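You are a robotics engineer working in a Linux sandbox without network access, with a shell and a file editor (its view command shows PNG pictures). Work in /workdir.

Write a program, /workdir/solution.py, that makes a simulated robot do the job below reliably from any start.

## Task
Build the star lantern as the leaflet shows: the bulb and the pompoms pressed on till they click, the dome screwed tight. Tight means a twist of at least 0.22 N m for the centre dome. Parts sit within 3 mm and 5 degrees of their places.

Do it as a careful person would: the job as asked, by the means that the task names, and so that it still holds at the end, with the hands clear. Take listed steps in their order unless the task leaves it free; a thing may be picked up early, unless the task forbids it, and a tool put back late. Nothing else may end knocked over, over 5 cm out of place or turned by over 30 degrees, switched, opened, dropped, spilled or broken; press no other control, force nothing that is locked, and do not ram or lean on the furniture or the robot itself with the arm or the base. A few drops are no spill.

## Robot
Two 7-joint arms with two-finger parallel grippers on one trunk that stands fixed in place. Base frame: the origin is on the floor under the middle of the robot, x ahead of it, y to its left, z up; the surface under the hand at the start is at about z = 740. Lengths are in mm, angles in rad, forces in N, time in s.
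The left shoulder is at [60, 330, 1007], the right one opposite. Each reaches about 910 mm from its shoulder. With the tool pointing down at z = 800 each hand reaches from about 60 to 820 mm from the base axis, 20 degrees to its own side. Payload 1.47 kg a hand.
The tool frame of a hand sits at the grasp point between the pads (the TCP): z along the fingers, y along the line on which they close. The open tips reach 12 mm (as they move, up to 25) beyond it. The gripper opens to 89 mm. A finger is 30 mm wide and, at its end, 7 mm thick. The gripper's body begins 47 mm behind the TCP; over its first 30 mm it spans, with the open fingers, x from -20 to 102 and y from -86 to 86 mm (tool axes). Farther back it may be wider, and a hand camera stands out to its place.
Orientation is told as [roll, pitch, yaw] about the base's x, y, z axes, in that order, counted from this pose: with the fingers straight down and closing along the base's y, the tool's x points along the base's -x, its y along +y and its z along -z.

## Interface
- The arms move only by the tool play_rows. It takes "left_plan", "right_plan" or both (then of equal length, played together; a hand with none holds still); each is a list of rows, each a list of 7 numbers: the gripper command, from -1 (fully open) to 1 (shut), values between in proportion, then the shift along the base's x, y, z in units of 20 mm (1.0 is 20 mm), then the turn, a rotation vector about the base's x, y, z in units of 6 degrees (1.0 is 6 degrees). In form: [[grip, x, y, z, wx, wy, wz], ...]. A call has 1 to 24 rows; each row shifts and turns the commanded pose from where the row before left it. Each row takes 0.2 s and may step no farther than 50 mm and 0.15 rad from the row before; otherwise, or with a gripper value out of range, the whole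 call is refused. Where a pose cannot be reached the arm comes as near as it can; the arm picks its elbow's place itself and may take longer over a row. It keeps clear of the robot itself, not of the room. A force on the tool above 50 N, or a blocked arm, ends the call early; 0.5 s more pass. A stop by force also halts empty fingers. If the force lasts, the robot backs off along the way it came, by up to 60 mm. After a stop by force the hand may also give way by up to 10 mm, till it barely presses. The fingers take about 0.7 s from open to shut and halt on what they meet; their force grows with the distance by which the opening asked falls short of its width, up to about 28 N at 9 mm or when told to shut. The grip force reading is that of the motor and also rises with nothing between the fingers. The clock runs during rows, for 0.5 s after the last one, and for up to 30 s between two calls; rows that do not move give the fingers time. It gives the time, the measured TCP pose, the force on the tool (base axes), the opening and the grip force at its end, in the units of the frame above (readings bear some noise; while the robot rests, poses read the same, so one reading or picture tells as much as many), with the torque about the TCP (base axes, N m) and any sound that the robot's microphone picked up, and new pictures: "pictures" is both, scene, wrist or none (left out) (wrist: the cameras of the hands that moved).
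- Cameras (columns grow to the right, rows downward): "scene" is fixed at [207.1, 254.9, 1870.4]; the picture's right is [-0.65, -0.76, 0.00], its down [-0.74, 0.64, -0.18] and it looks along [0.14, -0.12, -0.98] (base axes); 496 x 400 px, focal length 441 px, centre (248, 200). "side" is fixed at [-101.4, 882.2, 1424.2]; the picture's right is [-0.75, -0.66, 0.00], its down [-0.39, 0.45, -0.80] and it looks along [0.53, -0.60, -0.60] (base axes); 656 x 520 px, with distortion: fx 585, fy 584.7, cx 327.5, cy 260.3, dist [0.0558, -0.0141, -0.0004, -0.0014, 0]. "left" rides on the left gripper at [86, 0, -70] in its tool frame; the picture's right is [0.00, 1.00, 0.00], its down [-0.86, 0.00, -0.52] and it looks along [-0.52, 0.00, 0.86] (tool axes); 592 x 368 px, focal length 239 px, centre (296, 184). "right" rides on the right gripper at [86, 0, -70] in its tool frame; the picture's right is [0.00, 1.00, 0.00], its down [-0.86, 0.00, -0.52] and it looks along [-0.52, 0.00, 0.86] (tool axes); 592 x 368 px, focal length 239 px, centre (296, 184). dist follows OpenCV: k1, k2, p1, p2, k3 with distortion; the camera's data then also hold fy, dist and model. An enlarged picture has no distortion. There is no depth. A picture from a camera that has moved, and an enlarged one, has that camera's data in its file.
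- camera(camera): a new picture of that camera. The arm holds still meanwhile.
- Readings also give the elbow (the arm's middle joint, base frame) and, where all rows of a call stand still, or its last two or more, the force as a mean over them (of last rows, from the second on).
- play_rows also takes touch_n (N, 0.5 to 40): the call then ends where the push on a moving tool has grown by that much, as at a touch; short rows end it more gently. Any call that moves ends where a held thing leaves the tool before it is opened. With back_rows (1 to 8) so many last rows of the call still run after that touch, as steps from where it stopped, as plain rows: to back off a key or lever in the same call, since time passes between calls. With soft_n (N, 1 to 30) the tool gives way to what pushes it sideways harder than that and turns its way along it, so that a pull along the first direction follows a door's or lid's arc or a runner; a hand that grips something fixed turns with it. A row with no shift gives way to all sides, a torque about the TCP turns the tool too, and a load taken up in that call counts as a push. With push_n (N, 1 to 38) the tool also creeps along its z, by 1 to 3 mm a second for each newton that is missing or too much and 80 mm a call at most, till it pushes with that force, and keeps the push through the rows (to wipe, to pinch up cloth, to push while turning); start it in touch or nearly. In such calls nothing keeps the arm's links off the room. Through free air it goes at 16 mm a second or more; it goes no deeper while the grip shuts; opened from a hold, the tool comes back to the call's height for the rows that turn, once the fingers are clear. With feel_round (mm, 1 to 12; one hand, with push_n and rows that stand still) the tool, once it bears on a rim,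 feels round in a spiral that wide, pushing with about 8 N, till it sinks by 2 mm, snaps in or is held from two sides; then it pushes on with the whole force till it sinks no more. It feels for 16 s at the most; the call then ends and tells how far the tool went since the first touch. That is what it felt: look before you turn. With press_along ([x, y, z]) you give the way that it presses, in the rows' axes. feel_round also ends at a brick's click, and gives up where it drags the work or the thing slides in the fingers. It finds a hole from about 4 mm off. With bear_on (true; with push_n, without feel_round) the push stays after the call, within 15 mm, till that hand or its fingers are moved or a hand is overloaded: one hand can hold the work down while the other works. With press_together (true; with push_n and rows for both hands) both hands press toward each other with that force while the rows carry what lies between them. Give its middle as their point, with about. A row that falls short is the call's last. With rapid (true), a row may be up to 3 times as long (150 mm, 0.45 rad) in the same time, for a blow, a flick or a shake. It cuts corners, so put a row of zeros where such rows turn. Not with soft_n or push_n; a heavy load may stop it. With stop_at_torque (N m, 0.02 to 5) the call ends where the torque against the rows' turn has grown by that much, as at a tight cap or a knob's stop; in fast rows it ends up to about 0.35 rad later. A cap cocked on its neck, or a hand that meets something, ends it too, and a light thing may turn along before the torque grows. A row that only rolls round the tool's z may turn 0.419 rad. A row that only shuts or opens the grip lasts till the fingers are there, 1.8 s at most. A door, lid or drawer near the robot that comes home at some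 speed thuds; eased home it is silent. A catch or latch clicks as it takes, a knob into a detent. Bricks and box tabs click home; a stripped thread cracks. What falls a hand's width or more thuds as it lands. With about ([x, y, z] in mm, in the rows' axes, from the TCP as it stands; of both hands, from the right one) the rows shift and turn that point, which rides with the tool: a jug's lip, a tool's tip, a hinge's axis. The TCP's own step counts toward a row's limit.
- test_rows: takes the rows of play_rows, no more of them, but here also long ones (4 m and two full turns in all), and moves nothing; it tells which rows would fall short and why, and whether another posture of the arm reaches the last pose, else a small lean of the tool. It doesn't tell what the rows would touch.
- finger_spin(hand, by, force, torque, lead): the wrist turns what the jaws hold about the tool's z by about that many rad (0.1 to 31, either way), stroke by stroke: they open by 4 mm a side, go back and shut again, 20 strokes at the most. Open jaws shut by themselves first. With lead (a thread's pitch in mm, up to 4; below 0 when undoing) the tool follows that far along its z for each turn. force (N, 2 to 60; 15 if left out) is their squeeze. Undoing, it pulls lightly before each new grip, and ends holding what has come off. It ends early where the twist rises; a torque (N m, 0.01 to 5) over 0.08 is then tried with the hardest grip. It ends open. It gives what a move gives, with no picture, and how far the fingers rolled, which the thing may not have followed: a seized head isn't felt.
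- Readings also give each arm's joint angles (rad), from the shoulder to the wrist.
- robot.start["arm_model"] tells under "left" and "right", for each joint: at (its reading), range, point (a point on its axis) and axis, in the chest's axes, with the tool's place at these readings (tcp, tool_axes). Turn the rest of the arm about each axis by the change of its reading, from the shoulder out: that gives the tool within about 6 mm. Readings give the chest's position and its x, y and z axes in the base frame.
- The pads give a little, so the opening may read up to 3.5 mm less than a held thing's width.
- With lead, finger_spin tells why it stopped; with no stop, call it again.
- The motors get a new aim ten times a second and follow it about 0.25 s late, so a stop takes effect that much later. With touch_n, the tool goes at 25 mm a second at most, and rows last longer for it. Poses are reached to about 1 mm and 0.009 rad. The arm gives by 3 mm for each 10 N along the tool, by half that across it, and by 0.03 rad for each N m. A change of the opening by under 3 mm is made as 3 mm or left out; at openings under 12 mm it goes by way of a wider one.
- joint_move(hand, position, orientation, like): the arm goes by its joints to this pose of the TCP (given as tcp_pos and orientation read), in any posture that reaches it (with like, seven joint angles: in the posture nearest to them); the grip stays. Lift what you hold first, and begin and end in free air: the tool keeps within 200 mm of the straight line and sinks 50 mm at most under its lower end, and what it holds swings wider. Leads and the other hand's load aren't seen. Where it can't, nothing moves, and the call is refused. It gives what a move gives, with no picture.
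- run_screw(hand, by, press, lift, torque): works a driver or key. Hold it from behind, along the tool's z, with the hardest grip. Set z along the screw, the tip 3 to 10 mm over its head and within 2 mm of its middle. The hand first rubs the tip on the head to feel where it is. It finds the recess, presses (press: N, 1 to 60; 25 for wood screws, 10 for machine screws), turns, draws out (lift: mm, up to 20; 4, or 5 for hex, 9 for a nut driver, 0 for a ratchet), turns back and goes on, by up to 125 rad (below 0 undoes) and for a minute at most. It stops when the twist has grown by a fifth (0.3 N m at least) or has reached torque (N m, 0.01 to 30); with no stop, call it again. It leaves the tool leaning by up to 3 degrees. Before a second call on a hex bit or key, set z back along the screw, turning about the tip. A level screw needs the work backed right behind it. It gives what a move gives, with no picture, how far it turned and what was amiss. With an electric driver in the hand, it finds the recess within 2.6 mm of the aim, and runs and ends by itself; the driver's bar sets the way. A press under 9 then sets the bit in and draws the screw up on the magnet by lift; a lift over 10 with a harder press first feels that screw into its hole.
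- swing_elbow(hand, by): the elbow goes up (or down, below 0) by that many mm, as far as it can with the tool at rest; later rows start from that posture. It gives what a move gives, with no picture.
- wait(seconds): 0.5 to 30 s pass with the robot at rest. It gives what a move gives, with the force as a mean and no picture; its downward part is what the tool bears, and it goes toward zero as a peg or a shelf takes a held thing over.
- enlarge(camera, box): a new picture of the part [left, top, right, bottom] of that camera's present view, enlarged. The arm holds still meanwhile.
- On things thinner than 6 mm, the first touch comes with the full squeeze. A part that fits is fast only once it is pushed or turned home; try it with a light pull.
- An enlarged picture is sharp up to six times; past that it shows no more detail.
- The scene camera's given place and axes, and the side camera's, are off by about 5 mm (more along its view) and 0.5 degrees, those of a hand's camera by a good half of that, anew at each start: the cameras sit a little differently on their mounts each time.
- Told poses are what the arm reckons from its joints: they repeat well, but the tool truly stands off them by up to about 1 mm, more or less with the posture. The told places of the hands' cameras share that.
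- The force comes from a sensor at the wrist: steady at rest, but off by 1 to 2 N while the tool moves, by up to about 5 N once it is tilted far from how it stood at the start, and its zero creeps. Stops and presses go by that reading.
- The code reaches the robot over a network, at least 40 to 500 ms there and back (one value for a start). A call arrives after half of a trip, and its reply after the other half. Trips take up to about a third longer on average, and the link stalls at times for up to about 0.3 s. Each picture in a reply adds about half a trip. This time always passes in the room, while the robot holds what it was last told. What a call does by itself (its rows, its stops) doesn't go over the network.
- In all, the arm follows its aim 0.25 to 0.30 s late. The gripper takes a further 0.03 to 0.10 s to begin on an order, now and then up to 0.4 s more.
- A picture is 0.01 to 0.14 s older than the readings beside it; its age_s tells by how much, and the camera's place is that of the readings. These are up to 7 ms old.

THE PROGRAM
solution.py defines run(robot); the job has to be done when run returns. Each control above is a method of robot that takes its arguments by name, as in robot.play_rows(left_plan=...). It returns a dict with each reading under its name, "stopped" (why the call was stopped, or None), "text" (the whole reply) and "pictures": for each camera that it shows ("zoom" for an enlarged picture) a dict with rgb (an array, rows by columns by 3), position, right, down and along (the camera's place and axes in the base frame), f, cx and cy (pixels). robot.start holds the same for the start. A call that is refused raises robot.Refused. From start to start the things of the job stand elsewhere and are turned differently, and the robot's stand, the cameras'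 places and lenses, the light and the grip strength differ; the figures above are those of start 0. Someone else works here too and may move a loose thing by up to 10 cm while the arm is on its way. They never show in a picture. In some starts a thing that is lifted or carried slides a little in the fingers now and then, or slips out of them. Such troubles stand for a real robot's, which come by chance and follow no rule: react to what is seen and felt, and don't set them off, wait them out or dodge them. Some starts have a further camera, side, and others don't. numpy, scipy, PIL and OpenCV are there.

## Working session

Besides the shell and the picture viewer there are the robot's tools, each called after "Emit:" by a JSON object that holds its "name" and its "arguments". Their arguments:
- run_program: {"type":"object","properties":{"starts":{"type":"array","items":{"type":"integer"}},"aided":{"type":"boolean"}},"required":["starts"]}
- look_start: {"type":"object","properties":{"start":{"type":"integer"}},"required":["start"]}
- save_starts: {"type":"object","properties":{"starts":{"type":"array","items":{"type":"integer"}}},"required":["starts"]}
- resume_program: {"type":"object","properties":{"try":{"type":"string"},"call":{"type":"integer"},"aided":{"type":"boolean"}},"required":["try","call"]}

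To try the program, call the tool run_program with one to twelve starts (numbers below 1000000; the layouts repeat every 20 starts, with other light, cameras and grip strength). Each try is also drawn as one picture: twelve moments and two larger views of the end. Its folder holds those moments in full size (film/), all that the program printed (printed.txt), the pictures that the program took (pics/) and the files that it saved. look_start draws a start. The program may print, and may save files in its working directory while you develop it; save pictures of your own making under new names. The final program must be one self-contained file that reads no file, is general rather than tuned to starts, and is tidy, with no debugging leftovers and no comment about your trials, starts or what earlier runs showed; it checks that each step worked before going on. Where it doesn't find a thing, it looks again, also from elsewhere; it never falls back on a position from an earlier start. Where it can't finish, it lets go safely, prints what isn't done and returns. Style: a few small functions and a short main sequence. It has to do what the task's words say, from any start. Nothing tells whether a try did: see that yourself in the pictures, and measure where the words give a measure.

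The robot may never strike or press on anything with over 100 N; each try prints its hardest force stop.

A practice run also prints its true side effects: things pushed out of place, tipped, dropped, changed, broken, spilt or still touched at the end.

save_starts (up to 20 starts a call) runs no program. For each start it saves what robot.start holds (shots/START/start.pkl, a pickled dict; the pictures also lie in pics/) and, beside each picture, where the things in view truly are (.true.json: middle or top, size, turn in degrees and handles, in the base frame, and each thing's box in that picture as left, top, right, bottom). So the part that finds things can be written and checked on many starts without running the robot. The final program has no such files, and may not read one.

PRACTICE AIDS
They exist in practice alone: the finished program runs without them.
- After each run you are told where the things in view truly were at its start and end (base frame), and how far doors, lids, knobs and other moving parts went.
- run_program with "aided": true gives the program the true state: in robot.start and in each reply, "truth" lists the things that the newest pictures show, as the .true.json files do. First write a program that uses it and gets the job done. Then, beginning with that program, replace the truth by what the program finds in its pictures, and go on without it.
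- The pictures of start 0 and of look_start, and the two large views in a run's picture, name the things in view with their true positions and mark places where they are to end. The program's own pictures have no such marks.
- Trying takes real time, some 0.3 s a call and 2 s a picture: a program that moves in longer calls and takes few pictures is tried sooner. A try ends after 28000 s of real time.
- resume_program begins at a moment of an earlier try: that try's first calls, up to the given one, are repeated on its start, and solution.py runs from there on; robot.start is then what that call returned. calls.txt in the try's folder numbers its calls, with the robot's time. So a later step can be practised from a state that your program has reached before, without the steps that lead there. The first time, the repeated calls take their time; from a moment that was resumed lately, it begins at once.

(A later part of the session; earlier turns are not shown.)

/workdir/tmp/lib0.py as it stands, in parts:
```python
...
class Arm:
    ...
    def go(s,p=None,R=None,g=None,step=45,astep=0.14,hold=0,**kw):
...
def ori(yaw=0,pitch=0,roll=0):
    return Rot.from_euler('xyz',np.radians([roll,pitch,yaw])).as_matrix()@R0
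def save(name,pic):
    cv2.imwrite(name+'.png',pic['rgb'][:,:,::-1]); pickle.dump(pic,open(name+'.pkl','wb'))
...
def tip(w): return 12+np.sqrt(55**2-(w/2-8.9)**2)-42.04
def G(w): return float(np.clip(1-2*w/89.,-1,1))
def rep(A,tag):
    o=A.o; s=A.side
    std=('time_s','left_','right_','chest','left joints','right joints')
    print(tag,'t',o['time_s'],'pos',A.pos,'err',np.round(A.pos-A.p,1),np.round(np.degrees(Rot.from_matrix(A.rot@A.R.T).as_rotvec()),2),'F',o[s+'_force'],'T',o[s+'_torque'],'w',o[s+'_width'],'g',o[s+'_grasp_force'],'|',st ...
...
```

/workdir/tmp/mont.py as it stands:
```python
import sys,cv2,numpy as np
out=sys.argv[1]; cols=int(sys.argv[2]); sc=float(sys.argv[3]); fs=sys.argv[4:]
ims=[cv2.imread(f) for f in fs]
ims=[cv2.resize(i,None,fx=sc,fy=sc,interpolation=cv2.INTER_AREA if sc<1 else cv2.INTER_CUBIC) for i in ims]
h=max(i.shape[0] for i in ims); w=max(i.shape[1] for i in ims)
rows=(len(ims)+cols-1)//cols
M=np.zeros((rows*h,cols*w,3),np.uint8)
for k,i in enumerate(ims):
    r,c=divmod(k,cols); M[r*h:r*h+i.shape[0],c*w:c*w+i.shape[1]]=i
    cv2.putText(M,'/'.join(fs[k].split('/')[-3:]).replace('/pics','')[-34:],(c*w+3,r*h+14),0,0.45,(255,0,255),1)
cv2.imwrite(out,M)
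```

Emit:
{"name": "resume_program", "arguments": {"try": "006_start0", "call": 91, "aided": true}}

```text
start 0: the program crashed; ended at 160 s after 42 calls; force stops 0; side effects: none; picture: runs/009_start0/film.png
truly, at the start (base frame, mm): lantern frame middle [500.0, 225.0, 768.0], turned -89.0 degrees; star point middle [359.0, 618.0, 757.0], turned -9.0 degrees; ring arc middle [362.0, -42.0, 752.0], turned -5.0 degrees; star point middle [357.0, 531.0, 757.0], turned -5.0 degrees; ring arc middle [418.0, -46.0, 752.0], turned -5.0 degrees; star point middle [356.0, 444.0, 757.0], turned -1.0 degrees; ring arc middle [474.0, -50.0, 752.0], turned -5.0 degrees; star point middle [459.0, 620.0, 757.0], turned 3.0 degrees; ring arc middle [529.0, -55.0, 752.0], turned -5.0 degrees; star point middle [457.0, 533.0, 757.0], turned 7.0 degrees; ring arc middle [585.0, -59.0, 752.0], turned -5.0 degrees; halo disc middle [558.0, 584.0, 751.0], turned -91.0 degrees; pompom middle [349.0, -169.0, 756.0], turned -95.0 degrees; pompom middle [407.0, -174.0, 756.0], turned -95.0 degrees; pompom middle [465.0, -178.0, 756.0], turned -95.0 degrees; pompom middle [522.0, -183.0, 756.0], turned -95.0 degrees
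truly, at the end (base frame, mm): lantern frame middle [500.0, 225.0, 768.0], turned -89.0 degrees; star point middle [359.0, 618.0, 757.0], turned -9.0 degrees; ring arc middle [362.0, -42.0, 752.0], turned -5.0 degrees; star point middle [357.0, 531.0, 757.0], turned -5.0 degrees; ring arc middle [418.0, -46.0, 752.0], turned -5.0 degrees; star point middle [356.0, 444.0, 757.0], turned -1.0 degrees; ring arc middle [458.0, 113.0, 753.0], turned -107.0 degrees; star point middle [459.0, 619.0, 757.0], turned 3.0 degrees; ring arc middle [529.0, -55.0, 752.0], turned -5.0 degrees; star point middle [568.0, 225.0, 758.0], turned 1.0 degrees; ring arc middle [585.0, -59.0, 752.0], turned -5.0 degrees; halo disc middle [493.0, 225.0, 778.0], turned -91.0 degrees; pompom middle [349.0, -169.0, 756.0], turned -95.0 degrees; pompom middle [407.0, -174.0, 756.0], turned -95.0 degrees; pompom middle [533.0, 106.0, 773.0], turned -76.0 degrees; pompom middle [522.0, -183.0, 756.0], turned -95.0 degrees
0.03, -0.01] w 24.8 g 27.8 | None | []
touch t 143.2 pos [533.1 106.5 790.1] err [0. 0. 0.] [0. 0. 0.] F [-0.1, -0.1, 0.2] T [0.0, -0.03, 0.0] w 24.8 g 28.4 | stopped in row 13 (right hand): the force on the tool changed by as mu | []
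press t 144.3 pos [533.  106.3 790. ] err [-0.1 -0.2  1.4] [ 0.02 -0.05  0.  ] F [-0.4, -0.2, 2.9] T [-0.01, -0.01, 0.0] w 24.8 g 28.2 | None | []
press t 145.1 pos [533.3 106.6 790. ] err [0.2 0.1 2.9] [ 0.11 -0.14  0.  ] F [-0.5, 0.4, 3.7] T [-0.01, -0.04, 0.0] w 24.8 g 28.1 | None | []
press t 146.0 pos [533.3 106.6 789.9] err [0.2 0.1 4.3] [ 0.11 -0.14  0.  ] F [-0.8, -0.1, 5.5] T [-0.05, 0.0, 0.0] w 24.8 g 28.2 | None | []
press t 147.0 pos [533.4 106.5 789.9] err [0.3 0.  5.8] [ 0.11 -0.14  0.  ] F [-2.3, -1.4, 8.6] T [-0.05, 0.04, 0.0] w 24.8 g 27.9 | None | []
press t 147.9 pos [533.5 106.6 789.7] err [0.4 0.1 7.1] [ 0.11 -0.14  0.  ] F [-3.2, -1.8, 9.8] T [-0.08, 0.02, 0.0] w 24.8 g 28.0 | None | []
press t 148.8 pos [533.5 106.5 789.1] err [0.4 0.  8. ] [ 0.16 -0.13  0.12] F [-3.2, -2.0, 11.6] T [-0.14, 0.13, 0.02] w 24.8 g 27.8 | None | ['heard: snap']
back t 149.8 pos [533.  105.9 789. ] err [-0.1 -0.6 -0.1] [ 0.02 -0.05 -0.11] F [0.2, 0.3, 0.3] T [0.0, -0.03, -0.02] w 24.8 g 27.5 | None | []
pull t 151.4 pos [532.8 105.9 790.1] err [-0.3 -0.6  0. ] [-0.09 -0.09  0.  ] F [-0.1, 0.1, -1.7] T [-0.02, -0.05, -0.02] w 24.8 g 27.8 | None | []
pull t 152.3 pos [532.7 105.9 791.4] err [-0.4 -0.6  0.3] [-0.13 -0.16  0.  ] F [0.1, 0.3, -2.0] T [-0.13, -0.03, -0.01] w 24.8 g 27.9 | None | []
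pull t 153.1 pos [533.2 105.9 791.9] err [ 0.1 -0.6 -0.2] [-0.07 -0.15  0.  ] F [0.1, -0.3, -2.1] T [-0.06, -0.04, 0.0] w 24.8 g 28.0 | None | []
Traceback (most recent call last):
  File "solution.py", line 80, in run
    A.go(g=-1.);  A.go(c+[0,0,900]); snap(A,'d7',250)
                                     ~~~~^^^^^^^^^^^^
  File "solution.py", line 52, in snap
    o=A.r.enlarge(camera=A.side,box=[u-half,v-half*368/592,u+half,v+half*368/592]); save(name,o['pictures']['zoom'])
Refused: 390.4054054054054 is not a number from 0 to 368
```

```bash
cd /workdir; F=$(ls -d runs/* | tail -1); echo $F; cut -c1-200 $F/printed.txt | head -8; python3 tmp/mont.py tmp/m2.png 4 .75 $F/d?.png
```

```text
runs/009_start0
at arc t 117.2 pos [482.2 -50.6 772. ] err [ 0.2  0.  -1. ] [ 0.11 -0.12  0.12] F [-0.2, 0.2, 0.0] T [-0.02, -0.02, 0.0] w 40.3 g 0.0 | None | []
shut t 118.2 pos [482.2 -50.7 772.1] err [ 0.2 -0.1 -0.9] [ 0.11 -0.12  0.12] F [0.1, 0.1, 0.2] T [-0.01, -0.01, -0.01] w 17.9 g 28.0 | None | []
over t 123.4 pos [456.7 105.5 805. ] err [ 1.1 -0.1  0. ] [ 0.03 -0.31  0.18] F [0.0, -0.1, -0.2] T [0.0, 0.0, 0.0] w 17.9 g 27.9 | None | []
touch t 127.8 pos [456.6 105.7 773.3] err [0. 0. 0.] [0. 0. 0.] F [0.2, 0.0, 0.2] T [0.02, 0.06, -0.01] w 17.9 g 28.3 | stopped in row 18 (right hand): the force on the tool changed by as mu | []
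at pom t 134.8 pos [ 465.1 -178.8  772. ] err [ 0.1 -0.8  0. ] [-0.11  0.12 -0.41] F [-0.5, 0.2, -0.4] T [-0.04, -0.05, 0.0] w 45.1 g 0.1 | None | []
shut t 135.8 pos [ 465.  -179.1  771.7] err [ 0.  -1.1 -0.3] [-0.4  -0.17 -0.3 ] F [-0.1, 0.5, -0.3] T [-0.08, -0.01, 0.0] w 24.8 g 28.3 | None | []
over t 139.8 pos [532.8 105.7 812.7] err [-0.1 -1.2  0.7] [-0.22 -0.26 -0.39] F [-0.3, 0.1, -0.2] T [-0.03, -0.03, -0.01] w 24.8 g 27.8 | None | []
touch t 143.2 pos [533.1 106.5 790.1] err [0. 0. 0.] [0. 0. 0.] F [-0.1, -0.1, 0.2] T [0.0, -0.03, 0.0] w 24.8 g 28.4 | stopped in row 13 (right hand): the force on the tool changed by as mu | []
```

View /workdir/tmp/m2.png

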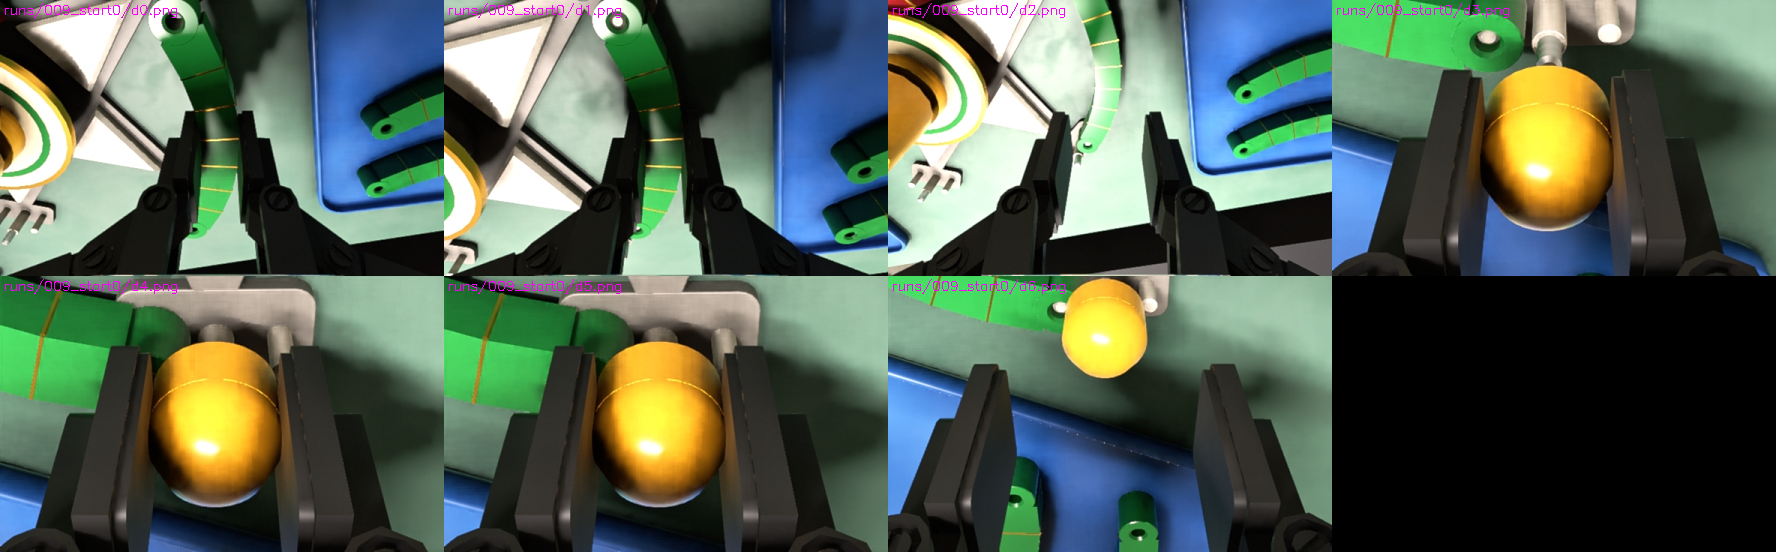

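```bash
cd /workdir
cat tmp/lib0.py > solution.py; cat >> solution.py <<'E'
def run(robot):
    L=Arm(robot,'left'); A=Arm(robot,'right')
    D=lambda a: np.array([np.cos(np.radians(a)),np.sin(np.radians(a)),0])
    last=[robot.start['truth']]
    def tr(tag,o=None):
        t=(o or robot.camera(camera='scene'))['truth']
        for i,(a,b) in enumerate(zip(last[0],t)):
            if np.linalg.norm(np.subtract(a['centre'],b['centre']))>4 or abs(a['tilt']-b['tilt'])>4: print('  CH',tag,i,a['name'],a['centre'],a['yaw'],'->',b['centre'],b['yaw'],b['tilt'])
        last[0]=t; return t
    for i in (12,2,1,13,3,11,4,14,5,6,15):
        t=last[0][i]; n=t['name']; H=L if n in('star point','halo disc') else A
        for k in range(2):
            t=last[0][i]; c=np.array(t['centre'])*[1,1,0]
            if n=='star point': R=ori(t['yaw']+90); z=744+8+tip(69); w=84
            if n=='halo disc': R=ori(60); z=773.3; w=75
            if n=='ring arc': R=ori(t['yaw']-90); c=c+8*D(t['yaw']); z=773; w=40
            if n=='pompom': R=ori(-90); z=772; w=45
            H.go(c+[0,0,830],R,g=G(w)); t2=tr('approach')[i]
            if t2['centre']==t['centre']: break
        if t2['tilt']>10: continue
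        H.go(c+[0,0,z]); H.go(g=1.); w0=H.o[H.side+'_width']
        s=-1 if H is L else 1
        for tag,p in (('lift',c+[0,0,z+35]),('carry',c+[0,s*80,z+35]),('back',c+[0,0,z+35]),('down',c+[0,0,z+1])):
            o=H.go(p)
            if o['stopped'] or 'heard' in o['text'] or abs(o[H.side+'_width']-w0)>1:
                rep(H,f'{i} {n} {tag} w0={w0}'); print(o['stopped']); break
        H.go(g=G(w)); H.go(H.p*[1,1,0]+[0,0,840]); tr('after %d'%i)
E
```

```text
(no output)
```

Emit:
{"name": "run_program", "arguments": {"starts": [1,2,3,4,5,6], "aided": true}}

```text
start 1: the program ran to its end; ended at 128 s after 121 calls; force stops 0; side effects: none; picture: runs/010_start1/film.png
truly, at the start (base frame, mm): lantern frame middle [611.0, 157.0, 768.0], turned -90.0 degrees; star point middle [449.0, 575.0, 757.0], turned 0.0 degrees; ring arc middle [449.0, -98.0, 752.0], turned 1.0 degrees; star point middle [461.0, 489.0, 757.0], turned 4.0 degrees; ring arc middle [505.0, -97.0, 752.0], turned 1.0 degrees; star point middle [472.0, 403.0, 757.0], turned 8.0 degrees; ring arc middle [561.0, -97.0, 752.0], turned 1.0 degrees; star point middle [548.0, 591.0, 757.0], turned 12.0 degrees; ring arc middle [617.0, -96.0, 752.0], turned 1.0 degrees; star point middle [559.0, 505.0, 757.0], turned 16.0 degrees; ring arc middle [673.0, -96.0, 752.0], turned 1.0 degrees; halo disc middle [651.0, 571.0, 751.0], turned -82.0 degrees; pompom middle [447.0, -226.0, 756.0], turned -89.0 degrees; pompom middle [505.0, -225.0, 756.0], turned -89.0 degrees; pompom middle [563.0, -225.0, 756.0], turned -89.0 degrees; pompom middle [621.0, -224.0, 756.0], turned -89.0 degrees
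truly, at the end (base frame, mm): lantern frame middle [611.0, 157.0, 768.0], turned -90.0 degrees; star point middle [448.0, 575.0, 757.0], turned 0.0 degrees; ring arc middle [448.0, -98.0, 752.0], turned 1.0 degrees; star point middle [460.0, 489.0, 757.0], turned 4.0 degrees; ring arc middle [505.0, -97.0, 752.0], turned 1.0 degrees; star point middle [472.0, 402.0, 757.0], turned 8.0 degrees; ring arc middle [561.0, -96.0, 752.0], turned 1.0 degrees; star point middle [548.0, 591.0, 757.0], turned 12.0 degrees; ring arc middle [617.0, -96.0, 752.0], turned 1.0 degrees; star point middle [559.0, 505.0, 757.0], turned 16.0 degrees; ring arc middle [673.0, -96.0, 752.0], turned 1.0 degrees; halo disc middle [652.0, 572.0, 751.0], turned -83.0 degrees; pompom middle [447.0, -226.0, 756.0], turned -89.0 degrees; pompom middle [504.0, -225.0, 756.0], turned -89.0 degrees; pompom middle [562.0, -225.0, 756.0], turned -90.0 degrees; pompom middle [621.0, -224.0, 756.0], turned -89.0 degrees

start 2: the program ran to its end; ended at 152 s after 121 calls; force stops 0; side effects: none; picture: runs/010_start2/film.png
truly, at the start (base frame, mm): lantern frame middle [513.0, 234.0, 768.0], turned -89.0 degrees; star point middle [427.0, 674.0, 757.0], turned -19.0 degrees; ring arc middle [388.0, -44.0, 752.0], turned 1.0 degrees; star point middle [411.0, 589.0, 757.0], turned -15.0 degrees; ring arc middle [444.0, -43.0, 752.0], turned 1.0 degrees; star point middle [395.0, 503.0, 757.0], turned -11.0 degrees; ring arc middle [500.0, -42.0, 752.0], turned 1.0 degrees; star point middle [526.0, 659.0, 757.0], turned -7.0 degrees; ring arc middle [556.0, -40.0, 752.0], turned 1.0 degrees; star point middle [510.0, 574.0, 757.0], turned -3.0 degrees; ring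 arc middle [612.0, -39.0, 752.0], turned 1.0 degrees; halo disc middle [617.0, 607.0, 751.0], turned -101.0 degrees; pompom middle [388.0, -172.0, 756.0], turned -89.0 degrees; pompom middle [446.0, -171.0, 756.0], turned -89.0 degrees; pompom middle [504.0, -170.0, 756.0], turned -89.0 degrees; pompom middle [562.0, -168.0, 756.0], turned -89.0 degrees
truly, at the end (base frame, mm): lantern frame middle [513.0, 234.0, 768.0], turned -89.0 degrees; star point middle [428.0, 675.0, 757.0], turned -19.0 degrees; ring arc middle [390.0, -43.0, 752.0], turned 1.0 degrees; star point middle [412.0, 588.0, 757.0], turned -15.0 degrees; ring arc middle [445.0, -43.0, 752.0], turned 0.0 degrees; star point middle [396.0, 502.0, 757.0], turned -11.0 degrees; ring arc middle [501.0, -41.0, 752.0], turned 1.0 degrees; star point middle [526.0, 659.0, 757.0], turned -7.0 degrees; ring arc middle [556.0, -40.0, 752.0], turned 1.0 degrees; star point middle [510.0, 574.0, 757.0], turned -3.0 degrees; ring arc middle [612.0, -39.0, 752.0], turned 1.0 degrees; halo disc middle [618.0, 607.0, 751.0], turned -101.0 degrees; pompom middle [389.0, -172.0, 756.0], turned -89.0 degrees; pompom middle [446.0, -171.0, 756.0], turned -88.0 degrees; pompom middle [504.0, -169.0, 756.0], turned -89.0 degrees; pompom middle [562.0, -168.0, 756.0], turned -89.0 degrees

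start 3: the program ran to its end; ended at 136 s after 121 calls; force stops 0; side effects: none; picture: runs/010_start3/film.png
truly, at the start (base frame, mm): lantern frame middle [485.0, 229.0, 768.0], turned -93.0 degrees; star point middle [367.0, 646.0, 757.0], turned -16.0 degrees; ring arc middle [357.0, -50.0, 752.0], turned 3.0 degrees; star point middle [355.0, 560.0, 757.0], turned -12.0 degrees; ring arc middle [412.0, -47.0, 752.0], turned 3.0 degrees; star point middle [342.0, 474.0, 757.0], turned -8.0 degrees; ring arc middle [468.0, -45.0, 752.0], turned 3.0 degrees; star point middle [466.0, 635.0, 757.0], turned -4.0 degrees; ring arc middle [524.0, -42.0, 752.0], turned 3.0 degrees; star point middle [454.0, 549.0, 757.0], turned 0.0 degrees; ring arc middle [580.0, -40.0, 752.0], turned 3.0 degrees; halo disc middle [560.0, 587.0, 751.0], turned -98.0 degrees; pompom middle [359.0, -178.0, 756.0], turned -87.0 degrees; pompom middle [417.0, -175.0, 756.0], turned -87.0 degrees; pompom middle [475.0, -172.0, 756.0], turned -87.0 degrees; pompom middle [533.0, -170.0, 756.0], turned -87.0 degrees
truly, at the end (base frame, mm): lantern frame middle [485.0, 229.0, 768.0], turned -93.0 degrees; star point middle [367.0, 646.0, 757.0], turned -16.0 degrees; ring arc middle [358.0, -50.0, 752.0], turned 3.0 degrees; star point middle [354.0, 553.0, 757.0], turned -12.0 degrees; ring arc middle [413.0, -47.0, 752.0], turned 3.0 degrees; star point middle [343.0, 473.0, 757.0], turned -8.0 degrees; ring arc middle [469.0, -45.0, 752.0], turned 3.0 degrees; star point middle [466.0, 635.0, 757.0], turned -4.0 degrees; ring arc middle [524.0, -42.0, 752.0], turned 3.0 degrees; star point middle [454.0, 549.0, 757.0], turned 0.0 degrees; ring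 arc middle [580.0, -40.0, 752.0], turned 3.0 degrees; halo disc middle [560.0, 586.0, 751.0], turned -98.0 degrees; pompom middle [359.0, -178.0, 756.0], turned -87.0 degrees; pompom middle [417.0, -176.0, 756.0], turned -87.0 degrees; pompom middle [475.0, -173.0, 756.0], turned -87.0 degrees; pompom middle [533.0, -171.0, 756.0], turned -83.0 degrees
  CH after 3 3 star point [355.0, 560.0, 757.0] -12.0 -> [354.0, 553.0, 757.0] -12.0 0

start 4: the program ran to its end; ended at 170 s after 121 calls; force stops 0; side effects: none; picture: runs/010_start4/film.png
truly, at the start (base frame, mm): lantern frame middle [486.0, 189.0, 768.0], turned -98.0 degrees; star point middle [381.0, 607.0, 757.0], turned -8.0 degrees; ring arc middle [363.0, -98.0, 752.0], turned -2.0 degrees; star point middle [381.0, 521.0, 757.0], turned -4.0 degrees; ring arc middle [419.0, -100.0, 752.0], turned -2.0 degrees; star point middle [381.0, 434.0, 757.0], turned 0.0 degrees; ring arc middle [475.0, -102.0, 752.0], turned -2.0 degrees; star point middle [481.0, 611.0, 757.0], turned 4.0 degrees; ring arc middle [531.0, -104.0, 752.0], turned -2.0 degrees; star point middle [481.0, 524.0, 757.0], turned 8.0 degrees; ring arc middle [587.0, -106.0, 752.0], turned -2.0 degrees; halo disc middle [580.0, 577.0, 751.0], turned -90.0 degrees; pompom middle [356.0, -226.0, 756.0], turned -92.0 degrees; pompom middle [414.0, -228.0, 756.0], turned -92.0 degrees; pompom middle [472.0, -230.0, 756.0], turned -92.0 degrees; pompom middle [530.0, -232.0, 756.0], turned -92.0 degrees
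truly, at the end (base frame, mm): lantern frame middle [486.0, 189.0, 768.0], turned -98.0 degrees; star point middle [381.0, 608.0, 757.0], turned -8.0 degrees; ring arc middle [362.0, -98.0, 752.0], turned -2.0 degrees; star point middle [382.0, 521.0, 757.0], turned -4.0 degrees; ring arc middle [418.0, -100.0, 752.0], turned -2.0 degrees; star point middle [382.0, 433.0, 757.0], turned 0.0 degrees; ring arc middle [475.0, -103.0, 752.0], turned -2.0 degrees; star point middle [481.0, 611.0, 757.0], turned 4.0 degrees; ring arc middle [531.0, -104.0, 752.0], turned -2.0 degrees; star point middle [481.0, 524.0, 757.0], turned 8.0 degrees; ring arc middle [587.0, -106.0, 752.0], turned -2.0 degrees; halo disc middle [581.0, 577.0, 751.0], turned -90.0 degrees; pompom middle [354.0, -226.0, 756.0], turned -93.0 degrees; pompom middle [412.0, -227.0, 756.0], turned -92.0 degrees; pompom middle [471.0, -229.0, 756.0], turned -92.0 degrees; pompom middle [528.0, -233.0, 756.0], turned -92.0 degrees

start 5: the program ran to its end; ended at 136 s after 121 calls; force stops 0; side effects: none; picture: runs/010_start5/film.png
truly, at the start (base frame, mm): lantern frame middle [523.0, 168.0, 768.0], turned -89.0 degrees; star point middle [410.0, 575.0, 757.0], turned -11.0 degrees; ring arc middle [404.0, -95.0, 752.0], turned -1.0 degrees; star point middle [405.0, 488.0, 757.0], turned -7.0 degrees; ring arc middle [460.0, -96.0, 752.0], turned -1.0 degrees; star point middle [400.0, 401.0, 757.0], turned -3.0 degrees; ring arc middle [516.0, -97.0, 752.0], turned -1.0 degrees; star point middle [510.0, 572.0, 757.0], turned 1.0 degrees; ring arc middle [572.0, -98.0, 752.0], turned -1.0 degrees; star point middle [505.0, 486.0, 757.0], turned 5.0 degrees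; ring arc middle [628.0, -99.0, 752.0], turned -1.0 degrees; halo disc middle [607.0, 533.0, 751.0], turned -93.0 degrees; pompom middle [399.0, -223.0, 756.0], turned -91.0 degrees; pompom middle [457.0, -224.0, 756.0], turned -91.0 degrees; pompom middle [515.0, -225.0, 756.0], turned -91.0 degrees; pompom middle [573.0, -226.0, 756.0], turned -91.0 degrees
truly, at the end (base frame, mm): lantern frame middle [523.0, 168.0, 768.0], turned -89.0 degrees; star point middle [410.0, 574.0, 757.0], turned -11.0 degrees; ring arc middle [400.0, -122.0, 752.0], turned -15.0 degrees; star point middle [406.0, 487.0, 757.0], turned -7.0 degrees; ring arc middle [460.0, -96.0, 752.0], turned -1.0 degrees; star point middle [400.0, 401.0, 757.0], turned -3.0 degrees; ring arc middle [517.0, -97.0, 752.0], turned -2.0 degrees; star point middle [510.0, 572.0, 757.0], turned 1.0 degrees; ring arc middle [572.0, -98.0, 752.0], turned -1.0 degrees; star point middle [505.0, 486.0, 757.0], turned 5.0 degrees; ring arc middle [628.0, -99.0, 752.0], turned -1.0 degrees; halo disc middle [606.0, 534.0, 751.0], turned -93.0 degrees; pompom middle [399.0, -223.0, 756.0], turned -91.0 degrees; pompom middle [457.0, -225.0, 756.0], turned -91.0 degrees; pompom middle [515.0, -225.0, 756.0], turned -91.0 degrees; pompom middle [573.0, -226.0, 756.0], turned -91.0 degrees
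  CH after 2 2 ring arc [404.0, -95.0, 752.0] -1.0 -> [400.0, -122.0, 752.0] -15.0 1

start 6: the program ran to its end; ended at 136 s after 121 calls; force stops 0; side effects: none; picture: runs/010_start6/film.png
truly, at the start (base frame, mm): lantern frame middle [472.0, 195.0, 768.0], turned -89.0 degrees; star point middle [380.0, 604.0, 757.0], turned -10.0 degrees; ring arc middle [335.0, -100.0, 752.0], turned 4.0 degrees; star point middle [377.0, 517.0, 757.0], turned -6.0 degrees; ring arc middle [391.0, -97.0, 752.0], turned 4.0 degrees; star point middle [373.0, 430.0, 757.0], turned -2.0 degrees; ring arc middle [447.0, -93.0, 752.0], turned 4.0 degrees; star point middle [480.0, 603.0, 757.0], turned 2.0 degrees; ring arc middle [503.0, -89.0, 752.0], turned 4.0 degrees; star point middle [477.0, 516.0, 757.0], turned 6.0 degrees; ring arc middle [558.0, -85.0, 752.0], turned 4.0 degrees; halo disc middle [578.0, 565.0, 751.0], turned -92.0 degrees; pompom middle [341.0, -228.0, 756.0], turned -86.0 degrees; pompom middle [398.0, -224.0, 756.0], turned -86.0 degrees; pompom middle [456.0, -221.0, 756.0], turned -86.0 degrees; pompom middle [514.0, -217.0, 756.0], turned -86.0 degrees
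truly, at the end (base frame, mm): lantern frame middle [472.0, 195.0, 768.0], turned -89.0 degrees; star point middle [381.0, 604.0, 757.0], turned -10.0 degrees; ring arc middle [335.0, -100.0, 752.0], turned 3.0 degrees; star point middle [378.0, 517.0, 757.0], turned -6.0 degrees; ring arc middle [391.0, -97.0, 752.0], turned 4.0 degrees; star point middle [374.0, 430.0, 757.0], turned -2.0 degrees; ring arc middle [447.0, -93.0, 752.0], turned 4.0 degrees; star point middle [480.0, 603.0, 757.0], turned 2.0 degrees; ring arc middle [503.0, -89.0, 752.0], turned 4.0 degrees; star point middle [477.0, 516.0, 757.0], turned 6.0 degrees; ring arc middle [558.0, -85.0, 752.0], turned 4.0 degrees; halo disc middle [578.0, 566.0, 751.0], turned -92.0 degrees; pompom middle [340.0, -228.0, 756.0], turned -86.0 degrees; pompom middle [398.0, -223.0, 756.0], turned -86.0 degrees; pompom middle [456.0, -220.0, 756.0], turned -86.0 degrees; pompom middle [514.0, -217.0, 756.0], turned -86.0 degrees
```

```bash
cd /workdir; python3 - <<'E'
s=open('solution.py').read()
s=s.replace("for i in (12,2,1,13,3,11,4,14,5,6,15):","for i in (12,2,1,13,3):")
s=s.replace("H.go(c+[0,0,z]); H.go(g=1.); w0=H.o[H.side+'_width']","""for zz in (810,790,z):
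            H.go(c+[0,0,zz]); o=robot.wait(seconds=.5); tr(f'desc {zz}',o)
        H.go(g=1.); w0=H.o[H.side+'_width']; print(i,n,'w0',w0); tr('shut',H.o)""")
s=s.replace("            o=H.go(p)\n","            o=H.go(p); print('   ',tag,np.round(np.array(o['truth'][i]['centre'])-H.pos),o['truth'][i]['yaw'],o['truth'][i]['tilt'],o[H.side+'_width']) if i in(2,3) else 0\n")
open('solution.py','w').write(s)
E
```

```text
(no output)
```

Emit:
{"name": "run_program", "arguments": {"starts": [3,5], "aided": true}}

```text
start 3: the program ran to its end; ended at 88 s after 80 calls; force stops 0; side effects: none; picture: runs/011_start3/film.png
truly, at the start (base frame, mm): lantern frame middle [485.0, 229.0, 768.0], turned -93.0 degrees; star point middle [367.0, 646.0, 757.0], turned -16.0 degrees; ring arc middle [357.0, -50.0, 752.0], turned 3.0 degrees; star point middle [355.0, 560.0, 757.0], turned -12.0 degrees; ring arc middle [412.0, -47.0, 752.0], turned 3.0 degrees; star point middle [342.0, 474.0, 757.0], turned -8.0 degrees; ring arc middle [468.0, -45.0, 752.0], turned 3.0 degrees; star point middle [466.0, 635.0, 757.0], turned -4.0 degrees; ring arc middle [524.0, -42.0, 752.0], turned 3.0 degrees; star point middle [454.0, 549.0, 757.0], turned 0.0 degrees; ring arc middle [580.0, -40.0, 752.0], turned 3.0 degrees; halo disc middle [560.0, 587.0, 751.0], turned -98.0 degrees; pompom middle [359.0, -178.0, 756.0], turned -87.0 degrees; pompom middle [417.0, -175.0, 756.0], turned -87.0 degrees; pompom middle [475.0, -172.0, 756.0], turned -87.0 degrees; pompom middle [533.0, -170.0, 756.0], turned -87.0 degrees
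truly, at the end (base frame, mm): lantern frame middle [485.0, 229.0, 768.0], turned -93.0 degrees; star point middle [368.0, 647.0, 757.0], turned -16.0 degrees; ring arc middle [358.0, -50.0, 752.0], turned 3.0 degrees; star point middle [355.0, 560.0, 757.0], turned -12.0 degrees; ring arc middle [412.0, -47.0, 752.0], turned 3.0 degrees; star point middle [342.0, 474.0, 757.0], turned -8.0 degrees; ring arc middle [468.0, -45.0, 752.0], turned 3.0 degrees; star point middle [466.0, 635.0, 757.0], turned -4.0 degrees; ring arc middle [524.0, -42.0, 752.0], turned 3.0 degrees; star point middle [454.0, 549.0, 757.0], turned 0.0 degrees; ring arc middle [580.0, -40.0, 752.0], turned 3.0 degrees; halo disc middle [560.0, 587.0, 751.0], turned -98.0 degrees; pompom middle [359.0, -178.0, 756.0], turned -87.0 degrees; pompom middle [417.0, -175.0, 756.0], turned -87.0 degrees; pompom middle [475.0, -172.0, 756.0], turned -87.0 degrees; pompom middle [533.0, -170.0, 756.0], turned -87.0 degrees
12 pompom w0 24.9
2 ring arc w0 18.0
    lift [ -8.   1. -22.] 3.0 0 18.0
    carry [ -7.   0. -21.] 3.0 0 18.0
    back [ -7.   0. -22.] 3.0 0 18.0
    down [ -7.   0. -21.] 3.0 0 18.0
1 star point w0 68.7
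13 pompom w0 24.9
3 star point w0 68.7
    lift [  0.   1. -14.] -12.0 0 68.7
    carry [  1.   0. -14.] -12.0 0 68.7
    back [ -0.   1. -14.] -12.0 0 68.7
    down [  0.   1. -13.] -12.0 0 68.7

start 5: the program ran to its end; ended at 89 s after 80 calls; force stops 0; side effects: none; picture: runs/011_start5/film.png
truly, at the start (base frame, mm): lantern frame middle [523.0, 168.0, 768.0], turned -89.0 degrees; star point middle [410.0, 575.0, 757.0], turned -11.0 degrees; ring arc middle [404.0, -95.0, 752.0], turned -1.0 degrees; star point middle [405.0, 488.0, 757.0], turned -7.0 degrees; ring arc middle [460.0, -96.0, 752.0], turned -1.0 degrees; star point middle [400.0, 401.0, 757.0], turned -3.0 degrees; ring arc middle [516.0, -97.0, 752.0], turned -1.0 degrees; star point middle [510.0, 572.0, 757.0], turned 1.0 degrees; ring arc middle [572.0, -98.0, 752.0], turned -1.0 degrees; star point middle [505.0, 486.0, 757.0], turned 5.0 degrees; ring arc middle [628.0, -99.0, 752.0], turned -1.0 degrees; halo disc middle [607.0, 533.0, 751.0], turned -93.0 degrees; pompom middle [399.0, -223.0, 756.0], turned -91.0 degrees; pompom middle [457.0, -224.0, 756.0], turned -91.0 degrees; pompom middle [515.0, -225.0, 756.0], turned -91.0 degrees; pompom middle [573.0, -226.0, 756.0], turned -91.0 degrees
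truly, at the end (base frame, mm): lantern frame middle [523.0, 168.0, 768.0], turned -89.0 degrees; star point middle [410.0, 575.0, 757.0], turned -11.0 degrees; ring arc middle [405.0, -95.0, 752.0], turned -1.0 degrees; star point middle [405.0, 488.0, 757.0], turned -7.0 degrees; ring arc middle [460.0, -96.0, 752.0], turned -1.0 degrees; star point middle [400.0, 401.0, 757.0], turned -3.0 degrees; ring arc middle [516.0, -97.0, 752.0], turned -1.0 degrees; star point middle [510.0, 572.0, 757.0], turned 1.0 degrees; ring arc middle [572.0, -98.0, 752.0], turned -1.0 degrees; star point middle [505.0, 486.0, 757.0], turned 5.0 degrees; ring arc middle [628.0, -99.0, 752.0], turned -1.0 degrees; halo disc middle [607.0, 533.0, 751.0], turned -93.0 degrees; pompom middle [399.0, -223.0, 756.0], turned -91.0 degrees; pompom middle [457.0, -225.0, 756.0], turned -91.0 degrees; pompom middle [515.0, -225.0, 756.0], turned -91.0 degrees; pompom middle [573.0, -226.0, 756.0], turned -91.0 degrees
12 pompom w0 24.8
2 ring arc w0 18.1
    lift [ -7.   0. -21.] -1.0 0 18.1
    carry [ -7.   1. -20.] -1.0 0 18.1
    back [ -8.   0. -21.] -1.0 0 18.1
    down [ -8.  -0. -21.] -1.0 0 18.1
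1 star point w0 68.8
13 pompom w0 24.8
3 star point w0 68.8
    lift [ -0.  -0. -14.] -7.0 0 68.8
    carry [  0.  -0. -14.] -7.0 0 68.8
    back [ -0.   0. -14.] -7.0 0 68.8
    down [ -0.  -1. -14.] -7.0 0 68.8
```

```bash
cd /workdir
python3 tmp/mont.py tmp/m.png 5 .62 $(for i in 1 2 3 4 5 6 7 8 9 10 12 13 15 17 19; do echo shots/$i/pics/000_left.png; done)
cat tmp/lib0.py > solution.py; cat >> solution.py <<'E'
def run(robot):
    L=Arm(robot,'left')
    L.go([420,420,900],ori(90))
    for w in (89,60,30):
        L.go(g=G(w),hold=2); rep(L,'w')
        for k,b in enumerate(([170,180,422,337],[296+w*.7-30,210,296+w*.7+70,272])):
            o=robot.enlarge(camera='left',box=b); p=o['pictures']['zoom']; p['tcp']=L.pos; p['rot']=L.rot; p['w']=L.o['left_width']; save(f'g{w}_{k}',p)
E
```

```text
(no output)
```

Emit:
{"name": "run_program", "arguments": {"starts": [0], "aided": true}}

```text
start 0: the program ran to its end; ended at 9 s after 10 calls; force stops 0; side effects: none; picture: runs/012_start0/film.png
truly, at the start (base frame, mm): lantern frame middle [500.0, 225.0, 768.0], turned -89.0 degrees; star point middle [359.0, 618.0, 757.0], turned -9.0 degrees; ring arc middle [362.0, -42.0, 752.0], turned -5.0 degrees; star point middle [357.0, 531.0, 757.0], turned -5.0 degrees; ring arc middle [418.0, -46.0, 752.0], turned -5.0 degrees; star point middle [356.0, 444.0, 757.0], turned -1.0 degrees; ring arc middle [474.0, -50.0, 752.0], turned -5.0 degrees; star point middle [459.0, 620.0, 757.0], turned 3.0 degrees; ring arc middle [529.0, -55.0, 752.0], turned -5.0 degrees; star point middle [457.0, 533.0, 757.0], turned 7.0 degrees; ring arc middle [585.0, -59.0, 752.0], turned -5.0 degrees; halo disc middle [558.0, 584.0, 751.0], turned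 -91.0 degrees; pompom middle [349.0, -169.0, 756.0], turned -95.0 degrees; pompom middle [407.0, -174.0, 756.0], turned -95.0 degrees; pompom middle [465.0, -178.0, 756.0], turned -95.0 degrees; pompom middle [522.0, -183.0, 756.0], turned -95.0 degrees
truly, at the end (base frame, mm): lantern frame middle [500.0, 225.0, 768.0], turned -89.0 degrees; star point middle [359.0, 618.0, 757.0], turned -9.0 degrees; ring arc middle [362.0, -42.0, 752.0], turned -5.0 degrees; star point middle [357.0, 531.0, 757.0], turned -5.0 degrees; ring arc middle [418.0, -46.0, 752.0], turned -5.0 degrees; star point middle [356.0, 444.0, 757.0], turned -1.0 degrees; ring arc middle [474.0, -50.0, 752.0], turned -5.0 degrees; star point middle [459.0, 620.0, 757.0], turned 3.0 degrees; ring arc middle [529.0, -55.0, 752.0], turned -5.0 degrees; star point middle [457.0, 533.0, 757.0], turned 7.0 degrees; ring arc middle [585.0, -59.0, 752.0], turned -5.0 degrees; halo disc middle [558.0, 584.0, 751.0], turned -91.0 degrees; pompom middle [349.0, -169.0, 756.0], turned -95.0 degrees; pompom middle [407.0, -174.0, 756.0], turned -95.0 degrees; pompom middle [465.0, -178.0, 756.0], turned -95.0 degrees; pompom middle [522.0, -183.0, 756.0], turned -95.0 degrees
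w t 4.3 pos [419.6 419.8 900.1] err [-0.4 -0.2  0.1] [ 0.23 -0.11 -0.1 ] F [0.0, -0.2, -0.1] T [0.02, 0.0, 0.0] w 88.8 g 0.2 | None | []
w t 6.3 pos [419.6 419.8 900.1] err [-0.4 -0.2  0.1] [ 0.23 -0.11 -0.1 ] F [-0.1, -0.2, -0.1] T [0.02, 0.0, 0.0] w 60.0 g 0.0 | None | []
w t 8.3 pos [419.6 419.8 900.1] err [-0.4 -0.2  0.1] [ 0.23 -0.11 -0.1 ] F [0.2, -0.2, -0.3] T [0.03, 0.03, 0.0] w 30.1 g 0.0 | None | []
```

```bash
cd /workdir; F=$(ls -d runs/* | tail -1); echo $F; python3 - <<E
import cv2,numpy as np
g=lambda n:(255*(cv2.imread(f'$F/{n}.png')/255.)**.5).astype(np.uint8)
cv2.imwrite('tmp/m2.png',np.vstack([np.hstack([g(f'g{w}_{k}') for w in (89,60,30)]) for k in (0,1)]))
E
```

```text
runs/012_start0
```

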